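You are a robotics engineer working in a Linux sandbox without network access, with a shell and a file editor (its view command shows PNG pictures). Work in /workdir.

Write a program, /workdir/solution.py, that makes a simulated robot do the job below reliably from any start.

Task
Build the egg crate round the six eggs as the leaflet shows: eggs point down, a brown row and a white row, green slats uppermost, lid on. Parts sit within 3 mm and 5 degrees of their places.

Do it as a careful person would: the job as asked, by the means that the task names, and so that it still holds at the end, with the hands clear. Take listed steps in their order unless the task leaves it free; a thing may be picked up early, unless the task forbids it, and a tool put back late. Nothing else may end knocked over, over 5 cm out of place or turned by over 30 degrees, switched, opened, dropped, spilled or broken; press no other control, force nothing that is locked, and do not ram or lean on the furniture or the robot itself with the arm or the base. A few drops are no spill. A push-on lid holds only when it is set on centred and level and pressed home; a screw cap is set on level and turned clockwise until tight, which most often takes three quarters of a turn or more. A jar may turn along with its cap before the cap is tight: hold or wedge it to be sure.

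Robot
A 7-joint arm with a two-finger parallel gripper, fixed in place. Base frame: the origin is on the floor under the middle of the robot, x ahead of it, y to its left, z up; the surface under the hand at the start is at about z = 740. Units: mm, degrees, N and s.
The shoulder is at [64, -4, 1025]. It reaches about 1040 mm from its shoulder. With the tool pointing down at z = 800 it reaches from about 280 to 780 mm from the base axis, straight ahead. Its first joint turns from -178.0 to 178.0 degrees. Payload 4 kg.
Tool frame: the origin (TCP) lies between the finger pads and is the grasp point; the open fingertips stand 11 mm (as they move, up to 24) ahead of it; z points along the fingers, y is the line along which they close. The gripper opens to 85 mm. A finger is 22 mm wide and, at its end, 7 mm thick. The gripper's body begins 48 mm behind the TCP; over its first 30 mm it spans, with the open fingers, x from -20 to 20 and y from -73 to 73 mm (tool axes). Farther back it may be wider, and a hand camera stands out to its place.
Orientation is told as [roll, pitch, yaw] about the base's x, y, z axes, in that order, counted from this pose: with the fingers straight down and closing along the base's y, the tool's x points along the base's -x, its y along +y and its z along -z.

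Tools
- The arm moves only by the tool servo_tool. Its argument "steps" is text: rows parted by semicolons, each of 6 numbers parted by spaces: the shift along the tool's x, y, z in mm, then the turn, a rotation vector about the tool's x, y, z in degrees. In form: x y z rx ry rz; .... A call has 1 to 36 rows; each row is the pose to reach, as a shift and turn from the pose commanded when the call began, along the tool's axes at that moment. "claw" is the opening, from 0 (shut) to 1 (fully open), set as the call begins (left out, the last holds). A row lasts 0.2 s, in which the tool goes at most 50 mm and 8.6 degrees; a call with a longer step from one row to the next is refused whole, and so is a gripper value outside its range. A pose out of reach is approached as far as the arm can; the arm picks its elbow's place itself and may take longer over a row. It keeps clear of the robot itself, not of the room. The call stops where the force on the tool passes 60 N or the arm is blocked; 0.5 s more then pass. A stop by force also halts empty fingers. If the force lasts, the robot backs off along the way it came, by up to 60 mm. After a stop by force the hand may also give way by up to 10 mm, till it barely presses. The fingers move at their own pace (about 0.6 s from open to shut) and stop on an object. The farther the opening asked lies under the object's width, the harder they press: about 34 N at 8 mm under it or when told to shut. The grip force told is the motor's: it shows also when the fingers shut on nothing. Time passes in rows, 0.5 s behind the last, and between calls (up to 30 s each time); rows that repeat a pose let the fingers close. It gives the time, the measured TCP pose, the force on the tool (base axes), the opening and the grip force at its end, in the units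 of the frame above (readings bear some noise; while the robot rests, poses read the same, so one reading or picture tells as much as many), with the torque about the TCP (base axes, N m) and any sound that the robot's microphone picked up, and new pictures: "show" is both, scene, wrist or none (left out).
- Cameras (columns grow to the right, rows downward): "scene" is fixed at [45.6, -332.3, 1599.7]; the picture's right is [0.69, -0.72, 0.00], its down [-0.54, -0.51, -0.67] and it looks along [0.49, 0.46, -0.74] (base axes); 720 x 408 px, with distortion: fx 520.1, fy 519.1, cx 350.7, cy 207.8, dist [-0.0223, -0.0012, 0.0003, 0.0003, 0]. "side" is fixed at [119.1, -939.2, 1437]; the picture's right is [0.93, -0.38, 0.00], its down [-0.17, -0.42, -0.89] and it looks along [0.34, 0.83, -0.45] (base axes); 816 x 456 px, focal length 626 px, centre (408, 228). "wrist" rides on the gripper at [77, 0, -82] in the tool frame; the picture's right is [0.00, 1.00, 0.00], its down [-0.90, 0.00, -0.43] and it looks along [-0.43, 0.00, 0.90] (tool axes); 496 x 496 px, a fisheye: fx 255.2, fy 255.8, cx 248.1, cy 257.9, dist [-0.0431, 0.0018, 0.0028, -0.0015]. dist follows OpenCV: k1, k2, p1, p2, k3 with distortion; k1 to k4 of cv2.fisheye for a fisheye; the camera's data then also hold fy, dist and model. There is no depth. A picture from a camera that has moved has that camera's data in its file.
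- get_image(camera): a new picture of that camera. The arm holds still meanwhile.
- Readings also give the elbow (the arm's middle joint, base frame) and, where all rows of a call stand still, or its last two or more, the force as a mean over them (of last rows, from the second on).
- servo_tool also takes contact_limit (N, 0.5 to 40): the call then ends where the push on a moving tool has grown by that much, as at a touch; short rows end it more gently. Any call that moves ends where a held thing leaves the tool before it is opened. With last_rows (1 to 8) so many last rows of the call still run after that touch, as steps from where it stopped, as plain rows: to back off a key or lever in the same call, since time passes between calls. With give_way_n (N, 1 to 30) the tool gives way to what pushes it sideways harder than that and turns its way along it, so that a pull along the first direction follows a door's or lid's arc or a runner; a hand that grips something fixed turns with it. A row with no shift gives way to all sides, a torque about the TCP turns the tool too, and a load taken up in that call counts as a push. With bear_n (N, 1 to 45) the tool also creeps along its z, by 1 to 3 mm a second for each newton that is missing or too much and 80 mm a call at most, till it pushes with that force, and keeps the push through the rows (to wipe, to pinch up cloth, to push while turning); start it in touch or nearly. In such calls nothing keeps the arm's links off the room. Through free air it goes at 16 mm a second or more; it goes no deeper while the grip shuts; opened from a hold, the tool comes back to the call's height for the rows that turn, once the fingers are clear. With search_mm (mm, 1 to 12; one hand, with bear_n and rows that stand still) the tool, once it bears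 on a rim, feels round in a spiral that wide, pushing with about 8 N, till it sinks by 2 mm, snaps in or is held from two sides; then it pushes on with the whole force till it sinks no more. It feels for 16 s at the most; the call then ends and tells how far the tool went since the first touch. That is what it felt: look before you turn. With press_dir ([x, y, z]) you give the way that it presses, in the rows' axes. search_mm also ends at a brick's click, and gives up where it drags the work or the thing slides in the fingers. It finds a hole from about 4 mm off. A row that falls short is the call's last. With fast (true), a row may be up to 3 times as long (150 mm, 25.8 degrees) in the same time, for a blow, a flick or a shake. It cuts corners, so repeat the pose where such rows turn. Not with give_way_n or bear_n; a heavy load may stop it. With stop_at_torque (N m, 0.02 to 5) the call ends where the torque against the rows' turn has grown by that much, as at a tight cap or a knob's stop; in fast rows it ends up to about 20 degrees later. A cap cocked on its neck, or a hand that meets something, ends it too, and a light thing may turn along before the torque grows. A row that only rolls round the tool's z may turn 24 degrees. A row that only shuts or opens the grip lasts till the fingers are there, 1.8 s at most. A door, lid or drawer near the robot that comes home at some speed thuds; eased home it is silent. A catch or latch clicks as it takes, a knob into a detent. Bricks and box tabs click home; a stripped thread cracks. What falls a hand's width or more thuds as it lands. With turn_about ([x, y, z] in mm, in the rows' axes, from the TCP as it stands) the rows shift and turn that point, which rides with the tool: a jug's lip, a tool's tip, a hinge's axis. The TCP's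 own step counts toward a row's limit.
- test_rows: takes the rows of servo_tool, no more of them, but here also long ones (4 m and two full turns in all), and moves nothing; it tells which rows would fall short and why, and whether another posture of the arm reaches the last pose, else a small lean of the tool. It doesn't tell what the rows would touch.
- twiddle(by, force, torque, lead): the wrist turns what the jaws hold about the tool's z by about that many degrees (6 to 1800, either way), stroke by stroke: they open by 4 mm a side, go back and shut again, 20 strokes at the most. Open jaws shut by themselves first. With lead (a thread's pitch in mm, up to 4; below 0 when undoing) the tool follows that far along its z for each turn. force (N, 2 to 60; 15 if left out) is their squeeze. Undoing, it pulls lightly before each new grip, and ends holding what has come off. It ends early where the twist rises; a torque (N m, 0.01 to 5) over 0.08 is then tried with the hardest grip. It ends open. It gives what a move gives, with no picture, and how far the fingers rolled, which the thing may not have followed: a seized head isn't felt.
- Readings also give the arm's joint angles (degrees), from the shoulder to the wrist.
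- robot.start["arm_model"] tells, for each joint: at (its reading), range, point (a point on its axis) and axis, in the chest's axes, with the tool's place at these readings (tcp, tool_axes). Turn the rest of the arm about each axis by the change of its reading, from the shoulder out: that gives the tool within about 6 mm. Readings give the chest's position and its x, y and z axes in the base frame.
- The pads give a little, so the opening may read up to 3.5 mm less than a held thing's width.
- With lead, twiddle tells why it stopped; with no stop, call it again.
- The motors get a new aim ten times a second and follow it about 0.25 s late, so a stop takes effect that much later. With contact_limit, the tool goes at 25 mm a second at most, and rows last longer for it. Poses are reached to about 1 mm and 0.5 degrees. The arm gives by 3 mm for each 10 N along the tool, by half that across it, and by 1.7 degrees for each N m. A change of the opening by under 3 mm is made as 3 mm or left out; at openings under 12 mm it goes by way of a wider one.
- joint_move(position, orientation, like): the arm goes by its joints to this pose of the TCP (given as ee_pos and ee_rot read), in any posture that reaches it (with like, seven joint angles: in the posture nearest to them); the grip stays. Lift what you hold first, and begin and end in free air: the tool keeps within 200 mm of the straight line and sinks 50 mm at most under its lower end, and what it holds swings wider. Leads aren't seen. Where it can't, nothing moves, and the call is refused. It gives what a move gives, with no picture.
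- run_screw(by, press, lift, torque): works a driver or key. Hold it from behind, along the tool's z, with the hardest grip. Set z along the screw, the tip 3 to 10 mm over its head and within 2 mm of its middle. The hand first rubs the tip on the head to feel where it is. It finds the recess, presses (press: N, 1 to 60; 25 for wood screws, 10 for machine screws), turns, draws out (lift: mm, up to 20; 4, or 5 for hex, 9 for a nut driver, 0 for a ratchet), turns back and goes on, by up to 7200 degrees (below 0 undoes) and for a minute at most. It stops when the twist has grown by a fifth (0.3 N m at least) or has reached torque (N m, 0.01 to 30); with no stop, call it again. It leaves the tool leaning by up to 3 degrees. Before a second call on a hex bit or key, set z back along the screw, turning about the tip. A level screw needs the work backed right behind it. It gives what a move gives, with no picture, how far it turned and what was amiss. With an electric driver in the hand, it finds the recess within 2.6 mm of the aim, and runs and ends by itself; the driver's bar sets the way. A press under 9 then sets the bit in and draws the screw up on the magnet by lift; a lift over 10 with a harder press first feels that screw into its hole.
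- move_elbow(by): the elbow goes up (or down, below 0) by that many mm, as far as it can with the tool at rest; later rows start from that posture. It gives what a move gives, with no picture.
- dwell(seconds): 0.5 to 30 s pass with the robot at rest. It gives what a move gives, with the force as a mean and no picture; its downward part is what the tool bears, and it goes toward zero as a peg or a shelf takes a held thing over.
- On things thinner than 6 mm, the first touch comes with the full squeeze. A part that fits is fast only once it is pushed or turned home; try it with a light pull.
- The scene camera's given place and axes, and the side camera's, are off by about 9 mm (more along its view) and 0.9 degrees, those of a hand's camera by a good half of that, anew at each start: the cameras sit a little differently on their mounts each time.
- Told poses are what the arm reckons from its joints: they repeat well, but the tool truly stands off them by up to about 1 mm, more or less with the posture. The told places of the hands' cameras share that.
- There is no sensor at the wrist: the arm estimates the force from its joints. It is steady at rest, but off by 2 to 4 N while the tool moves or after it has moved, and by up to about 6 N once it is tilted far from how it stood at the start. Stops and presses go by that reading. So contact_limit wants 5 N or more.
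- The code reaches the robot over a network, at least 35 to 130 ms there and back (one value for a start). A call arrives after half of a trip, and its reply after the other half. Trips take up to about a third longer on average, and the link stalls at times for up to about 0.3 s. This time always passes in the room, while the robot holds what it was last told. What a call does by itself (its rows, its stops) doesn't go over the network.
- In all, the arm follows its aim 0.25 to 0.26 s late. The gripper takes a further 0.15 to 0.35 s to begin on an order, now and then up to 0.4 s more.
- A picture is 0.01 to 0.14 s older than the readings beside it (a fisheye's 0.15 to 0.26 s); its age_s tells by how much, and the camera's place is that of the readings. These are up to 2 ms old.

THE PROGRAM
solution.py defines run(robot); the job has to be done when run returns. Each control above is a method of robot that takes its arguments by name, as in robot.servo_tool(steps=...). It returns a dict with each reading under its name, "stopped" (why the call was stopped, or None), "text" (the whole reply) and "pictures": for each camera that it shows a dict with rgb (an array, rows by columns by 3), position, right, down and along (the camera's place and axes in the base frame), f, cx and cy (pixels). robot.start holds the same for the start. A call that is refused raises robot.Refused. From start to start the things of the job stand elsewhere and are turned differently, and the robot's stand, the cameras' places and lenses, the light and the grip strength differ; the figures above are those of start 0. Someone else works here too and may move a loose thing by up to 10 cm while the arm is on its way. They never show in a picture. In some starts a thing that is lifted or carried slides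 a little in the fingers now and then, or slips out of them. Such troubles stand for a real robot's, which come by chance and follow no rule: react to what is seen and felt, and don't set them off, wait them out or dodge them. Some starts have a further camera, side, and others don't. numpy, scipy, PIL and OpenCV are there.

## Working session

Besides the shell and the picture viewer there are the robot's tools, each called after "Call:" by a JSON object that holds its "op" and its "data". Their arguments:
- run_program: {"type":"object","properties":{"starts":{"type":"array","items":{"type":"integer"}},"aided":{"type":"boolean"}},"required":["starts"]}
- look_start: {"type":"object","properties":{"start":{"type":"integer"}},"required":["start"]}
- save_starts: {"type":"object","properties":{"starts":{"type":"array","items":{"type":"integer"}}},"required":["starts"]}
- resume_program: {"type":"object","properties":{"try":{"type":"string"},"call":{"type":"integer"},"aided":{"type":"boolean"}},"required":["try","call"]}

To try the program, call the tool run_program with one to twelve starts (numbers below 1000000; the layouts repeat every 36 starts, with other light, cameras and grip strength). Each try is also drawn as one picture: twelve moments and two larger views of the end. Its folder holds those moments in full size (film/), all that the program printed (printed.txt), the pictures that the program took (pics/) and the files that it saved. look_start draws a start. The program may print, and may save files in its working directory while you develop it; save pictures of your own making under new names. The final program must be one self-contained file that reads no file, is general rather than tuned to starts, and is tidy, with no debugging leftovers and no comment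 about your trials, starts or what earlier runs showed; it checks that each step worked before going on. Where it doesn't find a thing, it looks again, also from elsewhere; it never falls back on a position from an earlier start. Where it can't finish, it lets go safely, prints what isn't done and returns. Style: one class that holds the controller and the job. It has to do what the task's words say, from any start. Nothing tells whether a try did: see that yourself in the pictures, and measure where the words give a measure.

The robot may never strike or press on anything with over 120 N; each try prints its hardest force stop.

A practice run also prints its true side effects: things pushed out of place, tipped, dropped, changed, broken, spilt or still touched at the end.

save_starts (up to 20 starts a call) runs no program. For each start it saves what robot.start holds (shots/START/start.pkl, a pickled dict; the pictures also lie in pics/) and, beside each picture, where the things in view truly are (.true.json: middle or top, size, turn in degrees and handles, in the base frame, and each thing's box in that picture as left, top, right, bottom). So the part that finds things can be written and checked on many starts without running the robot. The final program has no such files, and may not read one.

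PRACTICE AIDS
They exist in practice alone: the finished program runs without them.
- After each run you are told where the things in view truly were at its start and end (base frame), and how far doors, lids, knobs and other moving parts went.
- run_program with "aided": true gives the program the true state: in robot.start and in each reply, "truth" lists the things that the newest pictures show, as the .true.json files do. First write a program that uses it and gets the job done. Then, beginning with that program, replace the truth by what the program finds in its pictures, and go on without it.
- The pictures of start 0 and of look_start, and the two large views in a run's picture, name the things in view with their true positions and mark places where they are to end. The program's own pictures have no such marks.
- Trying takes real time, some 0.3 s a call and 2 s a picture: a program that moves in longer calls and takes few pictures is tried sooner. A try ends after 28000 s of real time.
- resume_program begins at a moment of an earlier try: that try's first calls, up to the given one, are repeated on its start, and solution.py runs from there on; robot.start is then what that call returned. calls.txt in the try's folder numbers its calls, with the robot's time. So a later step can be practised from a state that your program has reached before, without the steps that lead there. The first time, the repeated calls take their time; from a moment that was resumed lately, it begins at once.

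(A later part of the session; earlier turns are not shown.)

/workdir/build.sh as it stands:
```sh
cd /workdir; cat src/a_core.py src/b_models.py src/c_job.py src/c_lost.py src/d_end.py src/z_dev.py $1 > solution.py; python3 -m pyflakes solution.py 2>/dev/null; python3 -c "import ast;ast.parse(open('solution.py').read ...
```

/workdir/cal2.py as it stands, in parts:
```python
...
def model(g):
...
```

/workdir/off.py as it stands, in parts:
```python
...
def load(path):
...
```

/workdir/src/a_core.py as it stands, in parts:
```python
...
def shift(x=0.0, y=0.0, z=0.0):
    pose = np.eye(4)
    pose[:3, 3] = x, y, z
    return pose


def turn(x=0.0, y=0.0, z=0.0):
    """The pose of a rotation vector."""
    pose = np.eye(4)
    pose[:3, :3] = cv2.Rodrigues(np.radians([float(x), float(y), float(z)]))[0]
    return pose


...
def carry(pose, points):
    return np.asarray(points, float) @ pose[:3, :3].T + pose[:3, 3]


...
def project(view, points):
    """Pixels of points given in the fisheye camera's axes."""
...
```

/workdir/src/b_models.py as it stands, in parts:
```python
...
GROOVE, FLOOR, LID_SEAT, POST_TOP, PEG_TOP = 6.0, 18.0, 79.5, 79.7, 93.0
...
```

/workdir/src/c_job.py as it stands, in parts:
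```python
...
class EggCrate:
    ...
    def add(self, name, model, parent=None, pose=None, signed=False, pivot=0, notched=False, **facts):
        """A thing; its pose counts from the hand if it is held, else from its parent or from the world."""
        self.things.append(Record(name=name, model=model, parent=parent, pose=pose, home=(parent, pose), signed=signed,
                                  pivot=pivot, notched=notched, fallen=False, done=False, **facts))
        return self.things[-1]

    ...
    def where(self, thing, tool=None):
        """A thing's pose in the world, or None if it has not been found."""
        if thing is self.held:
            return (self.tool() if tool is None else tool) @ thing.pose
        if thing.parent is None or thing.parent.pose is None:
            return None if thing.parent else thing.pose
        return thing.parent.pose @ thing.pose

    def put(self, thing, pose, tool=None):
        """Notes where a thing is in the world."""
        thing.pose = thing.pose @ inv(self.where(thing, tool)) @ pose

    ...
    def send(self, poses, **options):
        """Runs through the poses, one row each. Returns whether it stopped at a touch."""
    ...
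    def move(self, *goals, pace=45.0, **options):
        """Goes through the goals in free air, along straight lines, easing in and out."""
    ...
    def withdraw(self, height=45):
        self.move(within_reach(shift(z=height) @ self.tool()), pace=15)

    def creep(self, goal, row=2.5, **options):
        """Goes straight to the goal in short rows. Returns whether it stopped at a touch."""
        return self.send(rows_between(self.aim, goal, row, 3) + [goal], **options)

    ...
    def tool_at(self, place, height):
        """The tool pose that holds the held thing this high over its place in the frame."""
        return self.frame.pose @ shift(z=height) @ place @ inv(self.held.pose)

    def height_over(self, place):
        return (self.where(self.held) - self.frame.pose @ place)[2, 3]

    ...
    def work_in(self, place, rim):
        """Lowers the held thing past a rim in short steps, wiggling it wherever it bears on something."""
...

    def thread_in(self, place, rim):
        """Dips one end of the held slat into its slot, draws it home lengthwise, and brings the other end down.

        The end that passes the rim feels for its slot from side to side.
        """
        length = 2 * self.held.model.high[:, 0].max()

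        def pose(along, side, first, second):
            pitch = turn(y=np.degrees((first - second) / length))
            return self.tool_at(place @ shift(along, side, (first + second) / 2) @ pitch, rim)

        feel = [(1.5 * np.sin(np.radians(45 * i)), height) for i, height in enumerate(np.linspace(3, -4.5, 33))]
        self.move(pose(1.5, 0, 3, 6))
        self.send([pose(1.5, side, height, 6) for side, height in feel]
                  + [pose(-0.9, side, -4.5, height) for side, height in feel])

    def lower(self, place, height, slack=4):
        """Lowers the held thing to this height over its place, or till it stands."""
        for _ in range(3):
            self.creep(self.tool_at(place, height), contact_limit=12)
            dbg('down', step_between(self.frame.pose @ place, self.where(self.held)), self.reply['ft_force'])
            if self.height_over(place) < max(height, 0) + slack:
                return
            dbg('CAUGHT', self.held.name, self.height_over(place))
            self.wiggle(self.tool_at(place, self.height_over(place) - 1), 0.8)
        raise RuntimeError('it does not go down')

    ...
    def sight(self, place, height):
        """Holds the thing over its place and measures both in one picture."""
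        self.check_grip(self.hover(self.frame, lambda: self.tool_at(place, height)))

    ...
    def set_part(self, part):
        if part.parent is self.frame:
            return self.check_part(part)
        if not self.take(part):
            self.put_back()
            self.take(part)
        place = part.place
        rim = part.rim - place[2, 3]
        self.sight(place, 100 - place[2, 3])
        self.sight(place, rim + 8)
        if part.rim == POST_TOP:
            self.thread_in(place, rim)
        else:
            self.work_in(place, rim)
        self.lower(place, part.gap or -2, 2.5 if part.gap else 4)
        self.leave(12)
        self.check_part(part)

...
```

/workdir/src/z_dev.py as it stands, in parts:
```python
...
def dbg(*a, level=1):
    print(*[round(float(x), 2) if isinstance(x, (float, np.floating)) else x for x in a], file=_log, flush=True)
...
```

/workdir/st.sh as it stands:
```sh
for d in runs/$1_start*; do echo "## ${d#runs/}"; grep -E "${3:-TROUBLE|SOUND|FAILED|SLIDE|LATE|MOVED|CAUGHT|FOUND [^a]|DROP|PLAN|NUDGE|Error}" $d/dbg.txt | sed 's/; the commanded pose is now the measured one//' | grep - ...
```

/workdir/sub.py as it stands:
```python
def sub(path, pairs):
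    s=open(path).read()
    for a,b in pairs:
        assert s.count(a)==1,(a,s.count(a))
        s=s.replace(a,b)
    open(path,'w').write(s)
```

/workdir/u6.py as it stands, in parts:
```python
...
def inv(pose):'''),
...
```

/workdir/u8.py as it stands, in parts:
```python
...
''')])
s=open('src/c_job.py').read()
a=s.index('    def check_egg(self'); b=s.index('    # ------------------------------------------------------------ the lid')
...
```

Call:
{"op": "run_program", "data": {"starts": [89,72], "aided": true}}

```text
start 89: the program ran to its end; ended at 1041 s after 493 calls; force stops 0; side effects: ec long0 is still touched; picture: runs/033_start89/film.png
truly, at the start (base frame, mm): egg crate frame middle [622.0, 238.0, 786.0], turned -75.0 degrees; long slat middle [604.0, 462.0, 763.0], turned -87.0 degrees; short slat middle [540.0, 45.0, 763.0], turned -90.0 degrees; long slat middle [648.0, 465.0, 763.0], turned -87.0 degrees; short slat middle [584.0, 45.0, 763.0], turned -90.0 degrees; long slat middle [692.0, 467.0, 763.0], turned -87.0 degrees; short slat middle [628.0, 45.0, 763.0], turned -90.0 degrees; long slat middle [736.0, 469.0, 763.0], turned -87.0 degrees; short slat middle [672.0, 45.0, 763.0], turned -90.0 degrees; long divider middle [780.0, 471.0, 762.0], turned -87.0 degrees; cross divider middle [716.0, 45.0, 762.0], turned -90.0 degrees; cross divider middle [760.0, 45.0, 762.0], turned -90.0 degrees; brown egg middle [479.0, -69.0, 776.0], turned -109.0 degrees; brown egg middle [551.0, -94.0, 776.0], turned -109.0 degrees; brown egg middle [623.0, -119.0, 776.0], turned -109.0 degrees; white egg middle [455.0, -141.0, 776.0], turned -109.0 degrees
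truly, at the end (base frame, mm): egg crate frame middle [616.0, 255.0, 786.0], turned -74.0 degrees; long slat middle [559.0, 239.0, 843.0], turned -73.0 degrees; short slat middle [539.0, 45.0, 763.0], turned -90.0 degrees; long slat middle [611.0, 463.0, 763.0], turned -87.0 degrees; short slat middle [583.0, 45.0, 763.0], turned -90.0 degrees; long slat middle [655.0, 465.0, 763.0], turned -87.0 degrees; short slat middle [627.0, 45.0, 763.0], turned -90.0 degrees; long slat middle [699.0, 467.0, 763.0], turned -87.0 degrees; short slat middle [671.0, 45.0, 763.0], turned -90.0 degrees; long divider middle [617.0, 255.0, 760.0], turned -74.0 degrees; cross divider middle [608.0, 282.0, 760.0], turned -164.0 degrees; cross divider middle [624.0, 228.0, 760.0], turned -164.0 degrees; brown egg middle [573.0, 301.0, 775.0], turned 61.0 degrees; brown egg middle [605.0, 193.0, 775.0], turned 151.0 degrees; brown egg middle [589.0, 247.0, 775.0], turned -119.0 degrees; white egg middle [643.0, 263.0, 775.0], turned -119.0 degrees

start 72: the program ran to its end; ended at 1172 s after 585 calls; force stops 0; side effects: ec long0 is still touched; picture: runs/033_start72/film.png
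truly, at the start (base frame, mm): egg crate frame middle [651.0, 237.0, 786.0], turned -87.0 degrees; long slat middle [541.0, 463.0, 763.0], turned -88.0 degrees; short slat middle [548.0, 37.0, 763.0], turned -86.0 degrees; long slat middle [585.0, 464.0, 763.0], turned -88.0 degrees; short slat middle [592.0, 41.0, 763.0], turned -86.0 degrees; long slat middle [629.0, 465.0, 763.0], turned -88.0 degrees; short slat middle [636.0, 44.0, 763.0], turned -86.0 degrees; long slat middle [673.0, 466.0, 763.0], turned -88.0 degrees; short slat middle [680.0, 47.0, 763.0], turned -86.0 degrees; long divider middle [717.0, 467.0, 762.0], turned -88.0 degrees; cross divider middle [724.0, 50.0, 762.0], turned -86.0 degrees; cross divider middle [768.0, 53.0, 762.0], turned -86.0 degrees; brown egg middle [502.0, -155.0, 776.0], turned -61.0 degrees; brown egg middle [568.0, -117.0, 776.0], turned -61.0 degrees; brown egg middle [635.0, -80.0, 776.0], turned -61.0 degrees; white egg middle [540.0, -221.0, 776.0], turned -61.0 degrees
truly, at the end (base frame, mm): egg crate frame middle [646.0, 243.0, 786.0], turned -90.0 degrees; long slat middle [586.0, 243.0, 843.0], turned -90.0 degrees; short slat middle [548.0, 38.0, 763.0], turned -86.0 degrees; long slat middle [585.0, 464.0, 763.0], turned -89.0 degrees; short slat middle [592.0, 41.0, 763.0], turned -86.0 degrees; long slat middle [629.0, 465.0, 763.0], turned -89.0 degrees; short slat middle [636.0, 44.0, 763.0], turned -86.0 degrees; long slat middle [673.0, 466.0, 763.0], turned -89.0 degrees; short slat middle [680.0, 47.0, 763.0], turned -86.0 degrees; long divider middle [646.0, 243.0, 760.0], turned -90.0 degrees; cross divider middle [645.0, 271.0, 760.0], turned 180.0 degrees; cross divider middle [645.0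, 215.0, 760.0], turned -180.0 degrees; brown egg middle [618.0, 299.0, 775.0], turned 105.0 degrees; brown egg middle [618.0, 243.0, 775.0], turned -105.0 degrees; brown egg middle [618.0, 187.0, 775.0], turned 165.0 degrees; white egg middle [674.0, 299.0, 775.0], turned 15.0 degrees
```

```bash
cd /workdir; sh st.sh 033 130 "TRIAL|TROUBLE"
```

```text
## 033_start72
TRIAL far  0 0 0 tilt 0 frame moved [-0.16 -0.16 -0.15] [-0.4, 1.6, -0.1]
TRIAL near 0 0 0 tilt 0 frame moved [-0.46 -0.43 -0.19] [0.8, 2.2, -0.2]
TRIAL far  2 0 0 tilt 5 frame moved [ 0.05 -0.04 -0.21] [0.0, 3.0, 3.3]
TRIAL near 2 0 0 tilt 1 frame moved [ 0.87 -0.68 -0.03] [-0.9, 1.5, -0.3]
TRIAL far  -1.5 0 0 tilt 1 frame moved [-1.53 -0.42  0.13] [0.0, 0.8, 0.0]
TRIAL near -1.5 0 0 tilt 1 frame moved [-0.88 -0.11 -0.27] [0.7, -0.3, 0.4]
TRIAL far  0 0 1.8 tilt 1 frame moved [-0.62  0.83  0.34] [0.8, 1.4, -0.7]
TRIAL near 0 0 1.8 tilt 1 frame moved [-0.46  0.66  0.19] [1.3, 0.7, 0.1]
TRIAL far  0 0 -1.8 tilt 2 frame moved [ 0.1  -0.17 -0.2 ] [0.6, -0.2, -0.8]
TRIAL near 0 0 -1.8 tilt 1 frame moved [ 0.03 -1.61 -0.73] [-0.4, 0.9, 0.0]
TRIAL far  0 0 2.6 tilt 1 frame moved [0.12 1.07 0.63] [-0.4, 1.2, 0.7]
TRIAL near 0 0 2.6 tilt 5 frame moved [-0.31  0.08  0.08] [-0.9, 1.4, 3.0]
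TRIAL far  0 0 -2.6 tilt 6 frame moved [-1.14  0.34  0.21] [0.1, 0.8, 2.2]
TRIAL near 0 0 -2.6 tilt 2 frame moved [-0.31 -1.2  -0.59] [1.5, 1.3, -0.3]
TRIAL far  0 1.8 1.8 tilt 1 frame moved [-0.24  0.8  -0.32] [0.8, 1.0, -0.7]
TRIAL near 0 1.8 1.8 tilt 1 frame moved [-0.57  1.49 -0.18] [0.8, 0.2, -0.6]
TRIAL far  0 -1.8 -1.8 tilt 6 frame moved [ 0.67 -0.95 -0.71] [0.2, 0.3, 3.5]
TRIAL near 0 -1.8 -1.8 tilt 0 frame moved [-1.07 -1.82 -0.23] [1.1, 0.8, -1.0]
TRIAL far  0 1.5 -1.5 tilt 0 frame moved [-1.46 -0.35 -0.88] [1.8, -0.5, -0.5]
TRIAL near 0 1.5 -1.5 tilt 0 frame moved [ 0.16 -0.14 -0.85] [-0.9, 0.4, 0.6]
TRIAL far  0 -1.5 1.5 tilt 0 frame moved [0.32 0.19 0.74] [1.3, 0.8, 0.0]
TRIAL near 0 -1.5 1.5 tilt 0 frame moved [-1.25 -0.09  0.62] [-0.4, 0.1, -0.2]
## 033_start89
TRIAL far  0 0 0 tilt 0 frame moved [-0.98 -0.04  0.21] [1.9, 1.3, 2.5]
TRIAL near 0 0 0 tilt 0 frame moved [-0.9   0.19 -0.06] [-0.3, 0.8, 1.9]
TRIAL far  2 0 0 tilt 0 frame moved [ 0.58 -0.09  0.15] [0.0, 1.2, -0.6]
TRIAL near 2 0 0 tilt 0 frame moved [ 0.5  -0.04 -0.01] [-1.1, 1.5, 2.1]
TRIAL far  -1.5 0 0 tilt 1 frame moved [-2.33 -0.44  0.31] [0.2, 0.3, 0.1]
TRIAL near -1.5 0 0 tilt 0 frame moved [-2.79  0.32 -0.01] [-1.0, -0.5, 1.2]
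TRIAL far  0 0 1.8 tilt 0 frame moved [-0.62  0.81  0.65] [-0.8, 0.8, 2.4]
TRIAL near 0 0 1.8 tilt 1 frame moved [-1.35  1.44  0.6 ] [2.2, 2.3, 1.8]
TRIAL far  0 0 -1.8 tilt 1 frame moved [-1.51 -0.81 -0.4 ] [1.2, -0.1, 1.8]
TRIAL near 0 0 -1.8 tilt 1 frame moved [-0.72 -1.13 -0.65] [-0.1, 0.2, 0.6]
TRIAL far  0 0 2.6 tilt 1 frame moved [-0.22  1.58  0.89] [0.8, -0.2, 0.4]
TRIAL near 0 0 2.6 tilt 6 frame moved [-0.96 -0.07 -0.15] [-1.3, 0.1, 6.3]
TRIAL far  0 0 -2.6 tilt 5 frame moved [-0.46 -0.16  0.24] [-3.5, 0.7, 5.7]
TRIAL near 0 0 -2.6 tilt 0 frame moved [-0.37 -0.9  -0.55] [-0.4, -0.4, 1.2]
TRIAL far  0 1.8 1.8 tilt 0 frame moved [-0.52  1.59  0.1 ] [0.5, 0.1, 1.5]
TRIAL near 0 1.8 1.8 tilt 1 frame moved [-0.4   1.99 -0.12] [0.5, 0.4, 3.5]
TRIAL far  0 -1.8 -1.8 tilt 1 frame moved [-0.4  -2.14  0.04] [-0.6, 0.1, 3.8]
TRIAL near 0 -1.8 -1.8 tilt 0 frame moved [-1.01 -1.29  0.06] [0.7, -0.6, -0.4]
TRIAL far  0 1.5 -1.5 tilt 1 frame moved [-1.35  0.12 -0.67] [-0.4, 2.6, 2.3]
TRIAL near 0 1.5 -1.5 tilt 0 frame moved [ 0.13 -0.4  -0.89] [1.6, -0.1, 1.6]
TRIAL far  0 -1.5 1.5 tilt 0 frame moved [0.58 0.05 1.11] [1.5, -0.3, 1.4]
TRIAL near 0 -1.5 1.5 tilt 0 frame moved [-2.21  0.23  1.15] [-1.0, 0.5, 0.8]
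```

```bash
cd /workdir; python3 - <<'E'
s=open('src/c_job.py').read()
a=s.index("    def thread_in("); b=s.index("    def lower(")
s=s[:a]+'''    def thread_in(self, place, rim):
        """Dips one end of the held slat into its slot, draws it home lengthwise, and brings the other end down.

        The end that passes the rim feels for its slot from side to side, while the other end keeps still.
        """
        length = 2 * self.held.model.high[:, 0].max()

        def pose(along, first, second):
            side, height = np.add(first, second) / 2
            swing, slope = np.degrees(np.subtract(second, first) / length)
            return self.tool_at(place @ shift(along, side, height) @ turn(y=-slope, z=swing), rim)

        rows = np.arange(37)
        feel = np.c_[np.minimum(2.5, rows[::-1] / 3) * np.sin(np.radians(45 * rows)), np.linspace(2.5, -4.5, 37)]
        self.move(pose(1.5, feel[0], (0, 6)))
        self.send([pose(1.5, end, (0, 6)) for end in feel] + [pose(-0.6, feel[-1], end) for end in feel])

'''+s[b:]
open('src/c_job.py','w').write(s)
E
python3 - <<'E'
import glob,re,numpy as np
for d in sorted(glob.glob('/workdir/runs/029_start*')+glob.glob('/workdir/runs/031_start*')+glob.glob('/workdir/runs/028_start*')):
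    name=None; out=[]
    for l in open(d+'/dbg.txt'):
        if l.startswith('====='): name=l[6:].rsplit(' ',1)[0]
        m=re.match(r'  TRUTH (.*?) off \[(.*?)\] tilt (\S+) w (\S+) t (\S+)',l)
        if m and name and m[1].split()[-1]==name.split()[-1]:
            o=np.array(m[2].split(),float)
            if np.abs(o).max()>2.6 or float(m[3])>3: out.append('%s %s t%s @%s'%(name,o.round(0),m[3],m[5]))
    print(d[14:],out)
E
```

```text
028_start72 ['long divider [-1. -1. -1.] t4 @102.7', 'cross divider [-1.  0. -1.] t4 @171.4', 'brown egg [-1. -0. -2.] t4 @228.5', 'brown egg [-1.  1. -2.] t5 @302.9', 'white egg [ 1. -1. -3.] t0 @326.1', 'white egg [-0. -0. -3.] t0 @331.0', 'brown egg [ 0.  1. -1.] t10 @518.2', 'brown egg [-1.  0. -1.] t4 @520.3', 'brown egg [-1.  0. -2.] t6 @537.3', 'short green slat [ 3. -0. -1.] t0 @1030.4', 'short green slat [ 3.  0. -1.] t0 @1031.6', 'short green slat [ 4. -0. -1.] t0 @1118.1', 'short green slat [ 5. -0. -1.] t0 @1124.8', 'short green slat [ 5. -1. -0.] t0 @1126.0', 'short green slat [ 6. -1. -0.] t1 @1212.7', 'short green slat [ 7. -1. -1.] t0 @1219.6', 'short green slat [ 7. -1. -0.] t1 @1220.9', 'short green slat [ 6. -1. -0.] t0 @1309.2', 'short green slat [ 7. -0. -0.] t0 @1316.1', 'short green slat [ 8. -1. -0.] t4 @1317.4', 'short green slat [ 9. -1. -1.] t1 @1404.1', 'short green slat [10. -0. -1.] t0 @1411.0', 'short green slat [10.  0. -1.] t3 @1412.3', 'short green slat [13. -1. -1.] t1 @1499.2', 'short green slat [14. -1. -1.] t0 @1505.9', 'short green slat [14. -1. -0.] t3 @1507.1', 'short green slat [14. -1. -1.] t1 @1591.8', 'short green slat [14. -0. -1.] t1 @1598.6', 'short green slat [15. -0.  0.] t4 @1599.8']
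028_start73 ['long divider [ 1. -1.  1.] t8 @105.2']
028_start74 ['long divider [-1. -0.  1.] t4 @105.9', 'brown egg [-2. -1.  3.] t2 @205.8', 'brown egg [-2. -1.  3.] t2 @207.7', 'brown egg [-0. -0.  0.] t15 @224.8', 'brown egg [ 1. -1.  1.] t6 @227.3', 'brown egg [ 0.  0. -0.] t7 @244.6', 'brown egg [-0.  0. -2.] t6 @246.7', 'brown egg [ 0. -1.  0.] t9 @264.0', 'brown egg [-0. -0.  0.] t6 @283.8', 'brown egg [1. 0. 0.] t4 @475.3']
028_start75 ['brown egg [-4.  0. -0.] t4 @374.3', 'brown egg [-2. -0.  0.] t4 @376.1', 'brown egg [ 0. -0.  0.] t15 @392.9', 'brown egg [-1. -0.  1.] t8 @395.2', 'brown egg [-1. -0. -0.] t9 @411.5', 'brown egg [-0.  0. -2.] t5 @413.3', 'brown egg [ 1. -0. -1.] t10 @430.0', 'brown egg [-0. -0. -0.] t5 @431.8', 'brown egg [-0. -1. -0.] t13 @448.3', 'brown egg [-1.  0.  0.] t7 @450.1', 'brown egg [-1. -1. -1.] t9 @593.7', 'brown egg [ 1.  0. -1.] t9 @621.3', 'brown egg [ 0.  0. -1.] t5 @623.1', 'brown egg [ 1.  0. -1.] t5 @639.4', 'brown egg [1. 0. 0.] t12 @670.7', 'brown egg [-1. -0.  0.] t4 @672.6', 'brown egg [ 1.  0. -0.] t10 @689.1', 'brown egg [-1. -0.  0.] t4 @691.0', 'brown egg [ 0. -0. -0.] t8 @707.4', 'brown egg [-1.  0. -1.] t4 @709.0', 'brown egg [ 1. -0.  1.] t16 @725.3', 'brown egg [-0. -0.  1.] t12 @727.0']
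028_start76 []
028_start77 []
028_start78 []
028_start79 ['long divider [-0. -0.  1.] t8 @102.4', 'white egg [-1. -0.  0.] t8 @449.6', 'white egg [ 0.  0. -1.] t6 @468.3']
028_start80 ['brown egg [-1.  1. -0.] t13 @401.5', 'brown egg [-1.  0. -0.] t7 @403.4', 'brown egg [-1.  0. -0.] t9 @419.7', 'brown egg [ 0.  0. -1.] t10 @442.9', 'white egg [ 1.  0. -1.] t10 @471.8', 'white egg [ 1. -0. -1.] t4 @473.6', 'white egg [-0. -1. -1.] t4 @490.8']
028_start81 ['brown egg [ 0. -1. -1.] t9 @458.2', 'brown egg [-0.  0. -2.] t4 @460.1', 'brown egg [-0. -0. -1.] t5 @476.6', 'long green slat [-0. -0. -4.] t0 @797.6', 'long green slat [-1. -1. -4.] t0 @798.8']
028_start82 ['long divider [-29.  -0.   0.] t0 @108.9', 'long divider [-28.  -0.   0.] t0 @112.4', 'cross divider [28.  1. -0.] t8 @135.3', 'cross divider [27. -0.  0.] t0 @140.4', 'cross divider [28. -0. -0.] t0 @188.5', 'cross divider [27.  0.  0.] t0 @195.0', 'cross divider [28.  0. -0.] t0 @243.5', 'cross divider [27. -1.  0.] t0 @249.9', 'cross divider [27.  0. -0.] t0 @298.8', 'cross divider [27. -0.  0.] t0 @305.2', 'cross divider [27. -0. -0.] t0 @353.9', 'cross divider [27. -0. -0.] t0 @360.3', 'cross divider [27.  0. -0.] t1 @408.7', 'cross divider [28.  0. -0.] t0 @415.2', 'cross divider [27. -0.  0.] t1 @464.6', 'cross divider [28. -0.  0.] t0 @471.1', 'cross divider [27. -0. -0.] t0 @519.7', 'cross divider [28. -0.  0.] t0 @526.1']
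028_start83 ['long divider [ 1. -0. -1.] t8 @149.9', 'brown egg [ 2. -2. -3.] t0 @246.0', 'brown egg [ 1. -2. -1.] t4 @263.6', 'brown egg [-1.  1. -3.] t2 @291.4', 'white egg [125.  90. -67.] t0 @344.1', 'white egg [ 59.  51. -68.] t0 @428.0', 'white egg [ 2.  1. -3.] t1 @453.8', 'white egg [-1.  1. -3.] t1 @457.6', 'white egg [-2.  2. -1.] t7 @476.5', 'white egg [-1.  2. -1.] t5 @478.6', 'brown egg [ 1. -1. -3.] t1 @526.8', 'white egg [-3.  1. -1.] t10 @643.9', 'white egg [-2.  1. -1.] t6 @645.9', 'white egg [-3.  1. -1.] t7 @663.2', 'white egg [-2.  2. -0.] t5 @665.3', 'short green slat [-3. -1. -0.] t0 @1070.0', 'short green slat [-4.  2.  0.] t0 @1076.1', 'short green slat [-4.  2.  0.] t0 @1077.3', 'short green slat [-3. -1. -1.] t0 @1162.9', 'short green slat [-4.  2.  0.] t0 @1170.1', 'short green slat [-4.  1.  1.] t0 @1171.3', 'short green slat [-3. -1. -0.] t0 @1258.3', 'short green slat [-4.  2.  1.] t1 @1265.6', 'short green slat [-3.  2. -0.] t0 @1267.3', 'short green slat [-3.  1.  0.] t1 @1361.4', 'short green slat [-3.  2. -0.] t0 @1456.1', 'short green slat [-3.  2. -3.] t1 @1552.8']
029_start72 ['long divider [-1. -1. -0.] t4 @108.3', 'cross divider [-1. -0.  0.] t4 @177.4', 'brown egg [-1. -1. -1.] t4 @234.5', 'brown egg [-1.  1. -1.] t5 @309.3', 'brown egg [-0.  1.  0.] t7 @328.1', 'brown egg [-1.  0. -0.] t4 @329.8', 'brown egg [ 0.  0. -1.] t7 @347.1', 'brown egg [ 0. -0.  0.] t12 @527.9', 'brown egg [-0. -1. -0.] t7 @530.0', 'brown egg [ 0.  0. -1.] t9 @547.1', 'brown egg [ 0.  0. -1.] t5 @566.0', 'brown egg [-0. -1. -0.] t12 @585.1', 'brown egg [-0.  0.  0.] t8 @586.9']
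029_start73 ['long divider [ 1. -0.  1.] t8 @110.9', 'brown egg [-0. -0. -1.] t5 @263.9', 'brown egg [0. 0. 0.] t11 @283.9', 'brown egg [-1. -0. -0.] t8 @285.7', 'brown egg [ 0. -0. -1.] t13 @303.3', 'brown egg [-1.  0. -1.] t4 @305.3', 'brown egg [-0. -0. -1.] t7 @322.5', 'brown egg [ 0. -0. -0.] t10 @511.9', 'brown egg [-0.  0.  0.] t5 @514.0', 'brown egg [ 0. -0. -1.] t10 @531.2', 'brown egg [-0. -0. -0.] t4 @550.6', 'brown egg [0. 1. 0.] t6 @579.4', 'brown egg [0. 0. 0.] t4 @581.8', 'brown egg [ 0.  0. -0.] t8 @598.9', 'brown egg [-0. -0. -1.] t4 @600.8', 'brown egg [-0.  0. -1.] t6 @617.6', 'brown egg [ 1. -0. -1.] t8 @642.1']
029_start76 ['cross divider [ 0. -1.  0.] t4 @167.5', 'white egg [ 1.  0. -1.] t7 @355.4', 'white egg [ 1. -0. -1.] t8 @360.4', 'white egg [ 0. -0. -1.] t8 @362.4', 'white egg [0. 0. 0.] t9 @379.6', 'white egg [ 0.  0. -0.] t5 @398.3', 'short plain slat [ 0. -0. -6.] t0 @570.1', 'short plain slat [-0. -1. -6.] t0 @571.3', 'short green slat [ -0.  -1. -13.] t2 @728.6', 'short green slat [ -0.  -0. -13.] t2 @734.4', 'short green slat [ -2.  -0. -12.] t4 @735.6', 'short green slat [ -0.   0. -13.] t6 @828.2', 'short green slat [  0.   0. -13.] t8 @829.4']
029_start82 ['white egg [-1.  0. -1.] t5 @388.7', 'white egg [-1.  1. -1.] t5 @406.8']
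029_start83 ['long divider [ 2. -1. -0.] t8 @107.8', 'brown egg [ 0. -1. -3.] t1 @209.1', 'brown egg [ 1. -1. -3.] t1 @210.9', 'white egg [125.  90. -67.] t0 @290.5', 'white egg [ 59.  51. -67.] t0 @394.0', 'white egg [-2.  1. -1.] t10 @551.2', 'white egg [-2.  2. -1.] t6 @553.3', 'white egg [-2.  2. -1.] t4 @570.0', 'short green slat [-3.  2.  0.] t0 @884.1']
029_start84 ['long divider [-1. -0.  0.] t8 @120.5']
029_start85 ['long divider [-0.  1.  2.] t7 @106.6', 'brown egg [-1.  0.  2.] t4 @214.4', 'brown egg [-1.  0.  2.] t4 @232.2', 'brown egg [0. 1. 0.] t5 @305.5', 'brown egg [1. 1. 1.] t5 @359.8', 'brown egg [-1.  0.  1.] t6 @465.3', 'brown egg [-1.  0.  2.] t4 @483.3', 'brown egg [-0.  0.  1.] t8 @516.8', 'long green slat [-1.  0.  3.] t1 @728.4', 'long green slat [-0.  0.  3.] t0 @733.0', 'long green slat [-1.  1.  3.] t0 @765.4']
029_start86 ['brown egg [ 0.  0. -1.] t16 @261.4', 'brown egg [-0.  0. -0.] t15 @265.4', 'brown egg [-2. -0. -1.] t15 @267.2', 'brown egg [ 1.  1. -1.] t6 @370.0', 'brown egg [-1.  0. -2.] t6 @373.8', 'brown egg [-1.  0. -0.] t6 @375.6', 'brown egg [-0.  1.  0.] t11 @392.8', 'brown egg [-1.  1.  0.] t4 @395.0', 'brown egg [-0.  1.  0.] t7 @412.1', 'brown egg [-1.  1.  1.] t6 @430.5', 'white egg [147. -40. -64.] t1 @481.7', 'white egg [ 72. -22. -65.] t1 @508.4', 'long green slat [1. 0. 3.] t0 @934.3', 'short green slat [-0.  0. -3.] t0 @973.2']
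029_start87 ['long divider [-1.  0. -0.] t4 @154.6', 'brown egg [ 0. -0. -1.] t9 @486.6', 'brown egg [-1. -1. -1.] t4 @505.6']
029_start88 ['long divider [-0. -1.  0.] t4 @109.2', 'brown egg [-1.  0. -2.] t4 @422.4', 'brown egg [-1.  1. -3.] t4 @438.8']
029_start89 []
029_start90 ['brown egg [-1. -0. -0.] t4 @280.7', 'long green slat [  1.  -0. -10.] t0 @692.8', 'long green slat [  1.   0. -10.] t0 @696.3', 'long green slat [ -3.   0. -10.] t2 @697.5', 'short green slat [3. 1. 2.] t0 @959.5']
031_start72 ['long divider [-0. -0.  1.] t4 @105.2', 'cross divider [-1. -1.  0.] t4 @161.1']
031_start73 ['long divider [ 0. -1.  1.] t8 @108.3']
031_start75 []
031_start84 ['long divider [0. 0. 1.] t7 @163.0']
```

```bash
cd /workdir; grep -n -A14 "===== long green slat" runs/029_start90/dbg.txt | grep -E "TRUTH|fit|END|=====" | cut -c1-120 | head -24; grep -n -B1 -A6 "570.1" runs/029_start76/dbg.txt | cut -c1-120; cat off.py | head -40
```

```text
483:===== long green slat 642.1
486-  fit 154 view 96 long rack [-0.4   0.36 -0.9  -0.06 -0.    0.06] share 0.76/415
487-  fit 155 view 96 long green slat [-0.02 -0.17 -0.    0.   -0.   -0.19] share 0.83/122
491-  TRUTH long slat off [0.76 0.05 1.78] tilt 0 w 6.0 t 654.6
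492-  fit 156 view 97 long green slat [ 0.38  0.33 -0.    0.01 -0.   -0.09] share 0.85/89
494-  TRUTH long slat off [ 0.66 -0.67  1.11] tilt 0 w 6.0 t 658.4
495-  fit 157 view 98 frame [ 0.02 -0.12 -0.04 -0.01 -0.01  0.06] share 0.81/244
496-END long green slat 0.1
508:===== long green slat 682.3
511-  fit 161 view 101 long rack [-0.22 -0.34 -0.63 -0.02 -0.   -0.  ] share 0.87/242
512-  fit 162 view 101 long green slat [-0.02 -0.01  0.    0.   -0.   -0.13] share 0.88/122
516-  TRUTH long slat off [  1.19  -0.24 -10.29] tilt 0 w 6.0 t 692.8
517-  fit 163 view 102 long green slat [ 0.03 -0.08 -0.02 -0.01 -0.01 -0.06] share 0.58/76
519-  TRUTH long slat off [  0.8    0.4  -10.48] tilt 0 w 6.0 t 696.3
520-  fit 164 view 103 frame [0.37 0.59 0.01 0.   0.   0.19] share 0.77/177
521-END long green slat 2.8
616-  fit 149 view 96 short plain slat [ 0.33  0.08 -0.   -0.02 -0.    0.01] share 0.65/75
617:move [635.81 331.86 876.92] 179 err [ 0.26 -0.04 -0.63 -0.03 -0.02  0.21] st 617 t 570.1
618:  TRUTH short slat off [ 0.15 -0.4  -6.49] tilt 0 w 5.9 t 570.1
619-  fit 150 view 97 frame [ 0.1  -0.99  0.11 -0.01 -0.   -0.44] share 0.86/297
620-END short plain slat 0.1
621-move [635.58 331.87 864.65] 178 err [ 0.13  0.07 -0.02  0.1  -0.01 -0.32] st 614 t 571.3
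622-  TRUTH short slat off [-0.16 -0.51 -5.58] tilt 0 w 5.9 t 571.3
623-  fit 151 view 98 frame [-0.35  0.29  0.16  0.01 -0.01  0.43] share 0.81/297
624-END short plain slat -0.0
import os; os.environ['OMP_NUM_THREADS']='1'
import sys,pickle,glob,time,types
from mont import mont
S=types.ModuleType('S'); src=''.join(open('/workdir/src/'+f).read() for f in ('a_core.py','b_models.py','c_job.py','c_lost.py','d_end.py'))
S.dbg=lambda *a,**k: VERB and print(*a); VERB=False
for n in 'dbg_fit dbg_view dbg_call dbg_truth dbg_drop dbg_found dbg_plan'.split(): setattr(S,n,lambda *a,**k:None)
exec(src,S.__dict__); globals().update({k:v for k,v in vars(S).items() if not k.startswith('__')})
np.set_printoptions(suppress=True,linewidth=170,precision=1)
def load(path):
    st,m=pickle.load(open(path,'rb'))
    j=EggCrate.__new__(EggCrate); vars(j).update(st); j.reply=None; j.failed=[]
    for t in j.things:
        if 'egg' in t.name and 'tray' not in t.name: t.model=EGG
        t.notched="divider" in t.name
        if 'rack' in t.name: t.model=rack_model(165,5) if 'long' in t.name else rack_model(109,6)
    for v in m['views']: v.image=cv2.GaussianBlur(v.rgb.astype(np.float32),(0,0),0.6); v.mask=np.ones((496,496),np.uint8)
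    th=j.things[m['index']]
    if not hasattr(j,'leaflet'):
        import json; shots=[]
        for f in sorted(glob.glob(os.path.dirname(path)+'/pics/*wrist.png'))[1:4]:
            c=json.load(open(f[:-3]+'json')); rgb=cv2.imread(f)[...,::-1]
            v=Record(image=cv2.GaussianBlur(rgb.astype(np.float32),(0,0),0.6),mask=np.ones((496,496),np.uint8),dist=np.array(c['dist']),focal=np.array([c['f'],c['fy']]),centre=np.array([c['cx'],c['cy']]))
            shots.append((v,EggCrate.told_camera(c)@inv(j.told_mount)@j.mount,[]))
        j.leaflet=j.add('leaflet',LEAFLET); j.leaflet.pose=search(shots,[LEAFLET],shift(810,260,j.table)@ACROSS,200,12,2.0)[0].pose
    return j,j.things[m['index']],m['views'],m['truth']
def draw(j,th,v,pose,size=130,scale=2):
    im=cv2.resize(np.ascontiguousarray(v.rgb[...,::-1]),None,fx=scale,fy=scale,interpolation=cv2.INTER_CUBIC)
    T=inv(v.tool@j.mount)@pose
    m=egg_outline(inv(T)[:3,3]) if th.model is EGG else th.model
    v2=Record(**{**vars(v),'mask':np.ones((496,496),np.uint8)})
    t=edge_tracks(v2,m,T,[],1)
    for p in t.pixels[::2]: cv2.circle(im,tuple(np.rint(((p+0.5)*scale-0.5)*16).astype(int).tolist()),16,(255,60,0),-1,cv2.LINE_AA,4)
    c=project(v,carry(T,[0,0,15]))*scale
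    return cv2.getRectSubPix(im,(2*size*scale,2*size*scale),(float(c[0]),float(c[1])))
```

```bash
cd /workdir; cat > e32.py <<'E'
from off import *
ims=[]
for d,f in (('029_start90',156),('029_start90',157),('029_start90',163),('029_start90',164),('029_start76',149),('029_start76',177)):
    name,v,model,T,solids,mount=pickle.load(open('runs/%s/fit%04d.pkl'%(d,f),'rb'))
    im=cv2.imread('runs/%s/view%04d.png'%(d,v.n))
    im=(255*(im/255.)**0.7).astype(np.uint8)
    big=cv2.resize(im,None,fx=2.2,fy=2.2,interpolation=cv2.INTER_CUBIC)
    if 'slat' in name:
        h=model.high[:,0].max()
        for p in project(v,carry(T,[(x,y,z) for x,z in ((-h,30),(-h+15,30),(h,30),(h-15,30),(h-15,26),(0,26)) for y in (-7,7)])):
            cv2.circle(big,tuple(np.rint((p+.5)*2.2-.5).astype(int).tolist()),2,(255,0,255),-1)
        print(name,inv(T)[:3,3])
    ims.append(big[130:1090,440:655])
cv2.imwrite('v/m.png',np.hstack(ims))
E
python3 e32.py
```

```text
long green slat [-51.1  -0.8 140.6]
long green slat [-51.5  -0.4 140.2]
short plain slat [-46.    6.8 140.9]
short green slat [-45.6   6.9 140.8]
```

View /workdir/v/m.png

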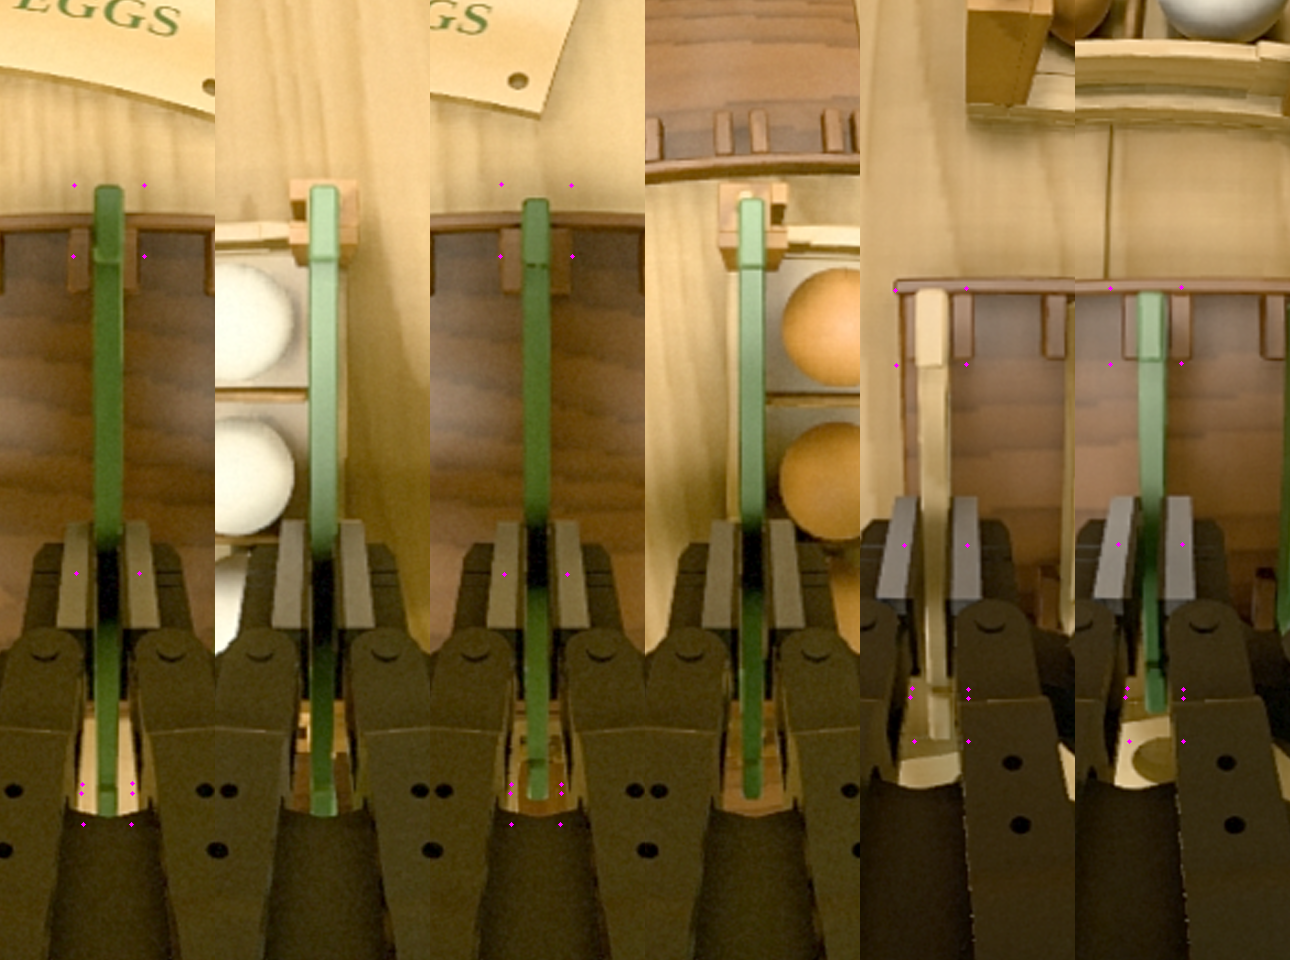

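```bash
cd /workdir; grep -l "end_offset\|EAR" e*.py; cat e28.py | head -60; ls -d runs/0[23]*_start* | wc -l
```

```text
e22.py
e7.py
from dev import *
rows=pickle.load(open('v/eggs.pkl','rb'))
import collections
c=collections.Counter()
for r in rows:
    name,v,M,T,so,mount=pickle.load(open('runs/%s/fit%04d.pkl'%(r['run'],r['n']),'rb'))
    c[(len(v.truth),sum('white' in t['name'] for t in v.truth),sum('slat' in t['name'] for t in v.truth))]+=1
print(c); print([t['name'] for t in v.truth]); print(v.truth[-1])
51
```

```bash
cd /workdir; cat e22.py; cat dev.py | head -30; cat e21.py | head -50
```

```text
from e16 import *
import off
offs,out=pickle.load(open('v/ends.pkl','rb'))
worst=0
for g,A in out[::4]:
    E=[loadfit(g['run'],n) for n in g['fits'][:3]]; v,M,T,_=E[0]
    e=offs[(np.einsum('vko,k->vo',A,[1,0,.7,.5,-.5]).mean(0)-0.004*abs(offs)).argmax()]
    e2=off.end_offset([x[0] for x in E],Record(model=M,notched='divider' in g['name']),T)
    worst=max(worst,abs(e-e2))
print(worst)
import os; os.environ['OMP_NUM_THREADS']='1'
import pickle,json,glob,time
exec(open('/workdir/src/a_core.py').read()); exec(open('/workdir/src/b_models.py').read())
from mont import mont
np.set_printoptions(suppress=True,linewidth=170,precision=2)
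DOWN=np.diag([-1.,1,-1,1])
def tool_of(pos,rpy):
    T=np.eye(4); T[:3,:3]=Rotation.from_euler('xyz',rpy,degrees=True).as_matrix(); T=T@DOWN; T[:3,3]=pos; return T
def mkview(pic,l=None):
    told=np.eye(4); A=np.array([pic['right'],pic['down'],pic['along']],float).T; u,_,v=np.linalg.svd(A); told[:3,:3]=u@v; told[:3,3]=pic['position']
    v=Record(image=cv2.GaussianBlur(pic['rgb'].astype(np.float32),(0,0),0.6),rgb=pic['rgb'],told=told,dist=np.array(pic['dist']),focal=np.array([pic['f'],pic['fy']]),centre=np.array([pic['cx'],pic['cy']]))
    if l: v.tool=tool_of(l['ee_pos'],l['ee_rot']); v.opening=l['grip']
    return v
def loadlog(p): return [mkview(l['pic'],l) for l in pickle.load(open(p+'/log.pkl','rb'))]
def truth(i):
    th={}
    for f in glob.glob(f'/workdir/shots/{i}/pics/*.true.json'):
        for t in json.load(open(f))['things']: th[(t['name'],tuple(t['centre']))]=t
    return list(th.values())
def overlay(entries,scale=3,crop=None,spread=1):
    view=entries[0][0]
    im=cv2.resize(np.ascontiguousarray(view.rgb[...,::-1]),None,fx=scale,fy=scale,interpolation=cv2.INTER_CUBIC)
    allp=[]
    for e in entries:
        t=edge_tracks(*e,reach=3)
        if not len(t.index): continue
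        o,w=best_edges(t,spread); allp.append(t.pixels)
        for p,oo,ww in zip(t.pixels,o,w):
            c=(0,255,0) if ww>0.5 and abs(oo)<0.8 else (255,128,0) if ww>0.5 else (0,0,255)
            cv2.circle(im,tuple(np.rint(((p+0.5)*scale-0.5)*16).astype(int)),20,c,-1,cv2.LINE_AA,4)
from off import *
from multiprocessing import Pool
def job(path):
    try: j,th,views,tr=load(path)
    except Exception as e: return
    if th.model is EGG or th is j.lid: return
    j.mask_known(th,views)
    out=''
    key=th.name.split()[-1]
    for parent,pose in ((j.frame,th.place),th.home):
        P=parent.pose@pose; c=carry(P,[0,0,th.pivot])
        d=min([norm(c-t['centre']) for t in tr if key in t['name'] and 'frame' not in t['name']] or [99])
        fs=[j.measure(th,views,(1,0.7,0.1,2,0.1,0.4),P,NARROW,tone) for tone in (ANY,FAINT)]
        if fs[0].count>40: out+=' | %s %s %.2f %.2f/%d'%(parent.name[:5],'THERE' if d<4 else '%.0f'%d,fs[0].share,fs[1].share,fs[0].count)
    if out: print(path[9:-4],path[5:8],th.name,out,flush=True)
if __name__=='__main__':
    P=sorted(glob.glob('runs/0*/drop*.pkl')); print(len(P))
    with Pool(2) as p: p.map(job,P,1)
```

```bash
cd /workdir; cat e16.py; cat e17.py | head -40
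```

```text
from dev import *
import re
def groups3(pat):
  for d in sorted(glob.glob(pat)):
    L=open(d+'/dbg.txt').read().split('\n'); cur=None
    for i,l in enumerate(L):
        if l.startswith('gripped'):
            if cur and cur['fits']: yield cur
            cur=dict(run=d[5:],fits=[],truth=[],name=l[8:].rsplit(' ',1)[0],res='') if re.search('slat|divider',l) else None
        if cur is None: continue
        m=re.match(r'  fit (\d+) view \d+ (.*(divider|slat)) \[',l)
        if m and ('TRUTH' in L[i-1] or 'TRUTH' in L[i-2]): cur['fits'].append(int(m[1])); cur['name']=m[2]
        m=re.search(r'TRUTH .* off \[\s*(\S+)',l)
        if m: cur['truth'].append(float(m[1]))
        if l.startswith(('TROUBLE','LEFT')) and not cur['res']: cur['res']=l[:7]
    if cur and cur['fits']: yield cur
if __name__=='__main__':
  rows=[]
  for g in groups3('runs/028_start*'):
    if '82' in g['run'] or len(g['fits'])<3: continue
    E=[loadfit(g['run'],n) for n in g['fits'][:3]]
    v,M,T,_=E[0]; half=M.high[:,0].max(); top=M.high[:,2].max()
    s=np.arange(-10,26,0.25); t=np.arange(-6,6.1,0.5)
    P=np.stack(np.meshgrid(-half+s,t,[top],indexing='ij'),-1)[:,:,0]
    im=np.hstack([sample(e[0].image,project(v,carry(T,P))) for e in E])[...,::-1].astype(np.uint8).copy()
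    im[40,::4]=(255,0,0)
    im=np.vstack([np.zeros((10,im.shape[1],3),np.uint8),im]); cv2.putText(im,'%s:%d %s'%(g['run'][-2:],g['fits'][0],g['res'][:1]),(0,8),0,0.33,(255,255,255),1)
    rows.append(np.pad(im,((0,2),(0,4),(0,0))))
  print(len(rows)); mont(rows,22,'v/m.png')
from e16 import *
from scipy.ndimage import uniform_filter1d
def end_marks(view,T,M,offs):
    half,top,w=M.high[:,0].max(),M.high[:,2].max(),M.high[:,1].max()
    def colour(along,across):
        P=np.stack(np.broadcast_arrays((offs-half)[:,None]+along,across,top),-1)
        return sample(view.image,project(view,carry(T,P)))
    def edge(a,b): return np.tanh(contrast(a-b,(a+b)/2,FAINT)/0.25).mean(1)
    mid=np.linspace(-w+1,w-1,5); run=np.linspace(1,4,7)
    def cross(at): return edge(colour(at+0.6,mid),colour(at-0.6,mid))
    def flank(at): return (edge(colour(at+0.6,[w+1.5,w+2.5]),colour(at-0.6,[w+1.5,w+2.5]))+edge(colour(at+0.6,[-w-1.5,-w-2.5]),colour(at-0.6,[-w-1.5,-w-2.5])))/2
    def sides(al): return sum(edge(colour(al,s*(w-0.8)),colour(al,s*(w+0.8))) for s in (1,-1))/2
    return np.array([cross(0),flank(0),cross(15)*(w>2.5),sides(run),sides(-run)])
offs=np.arange(-14,14.01,0.1)
out=[]
for g in groups3('runs/028_start*'):
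    if '82' in g['run'] or len(g['fits'])<3: continue
    E=[loadfit(g['run'],n) for n in g['fits'][:3]]; v,M,T,_=E[0]
    out.append((g,np.array([end_marks(e[0],T,M,offs) for e in E])))
pickle.dump((offs,out),open('v/ends.pkl','wb'))
```

```bash
cd /workdir; python3 - <<'E'
from sub import sub
sub('src/c_job.py',[
("    def thread_in(self, place, rim):",'''    def feel_height(self, place, rim):
        """Rests the held slat on the posts, beside its slots. That levels it and tells how far it has slid down."""
        beside = place @ shift(y=6.5)
        self.move(self.tool_at(beside, self.height_over(place)))
        self.creep(self.tool_at(beside, rim - 2.5), contact_limit=10)
        dbg('FELT', self.held.name, self.height_over(place) - rim, self.reply['ft_force'])
        self.put(self.held, shift(z=rim - self.height_over(place)) @ self.where(self.held))
        self.withdraw(8)

    def thread_in(self, place, rim):'''),
("""        self.sight(place, rim + 8)
        if part.rim == POST_TOP:
            self.thread_in(place, rim)
        else:
            self.work_in(place, rim)
""","""        if part.rim == POST_TOP:
            self.feel_height(place, rim)
        self.sight(place, rim + 8)
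        (self.thread_in if part.rim == POST_TOP else self.work_in)(place, rim)
""")])
E
sh build.sh
```

```text
(no output)
```

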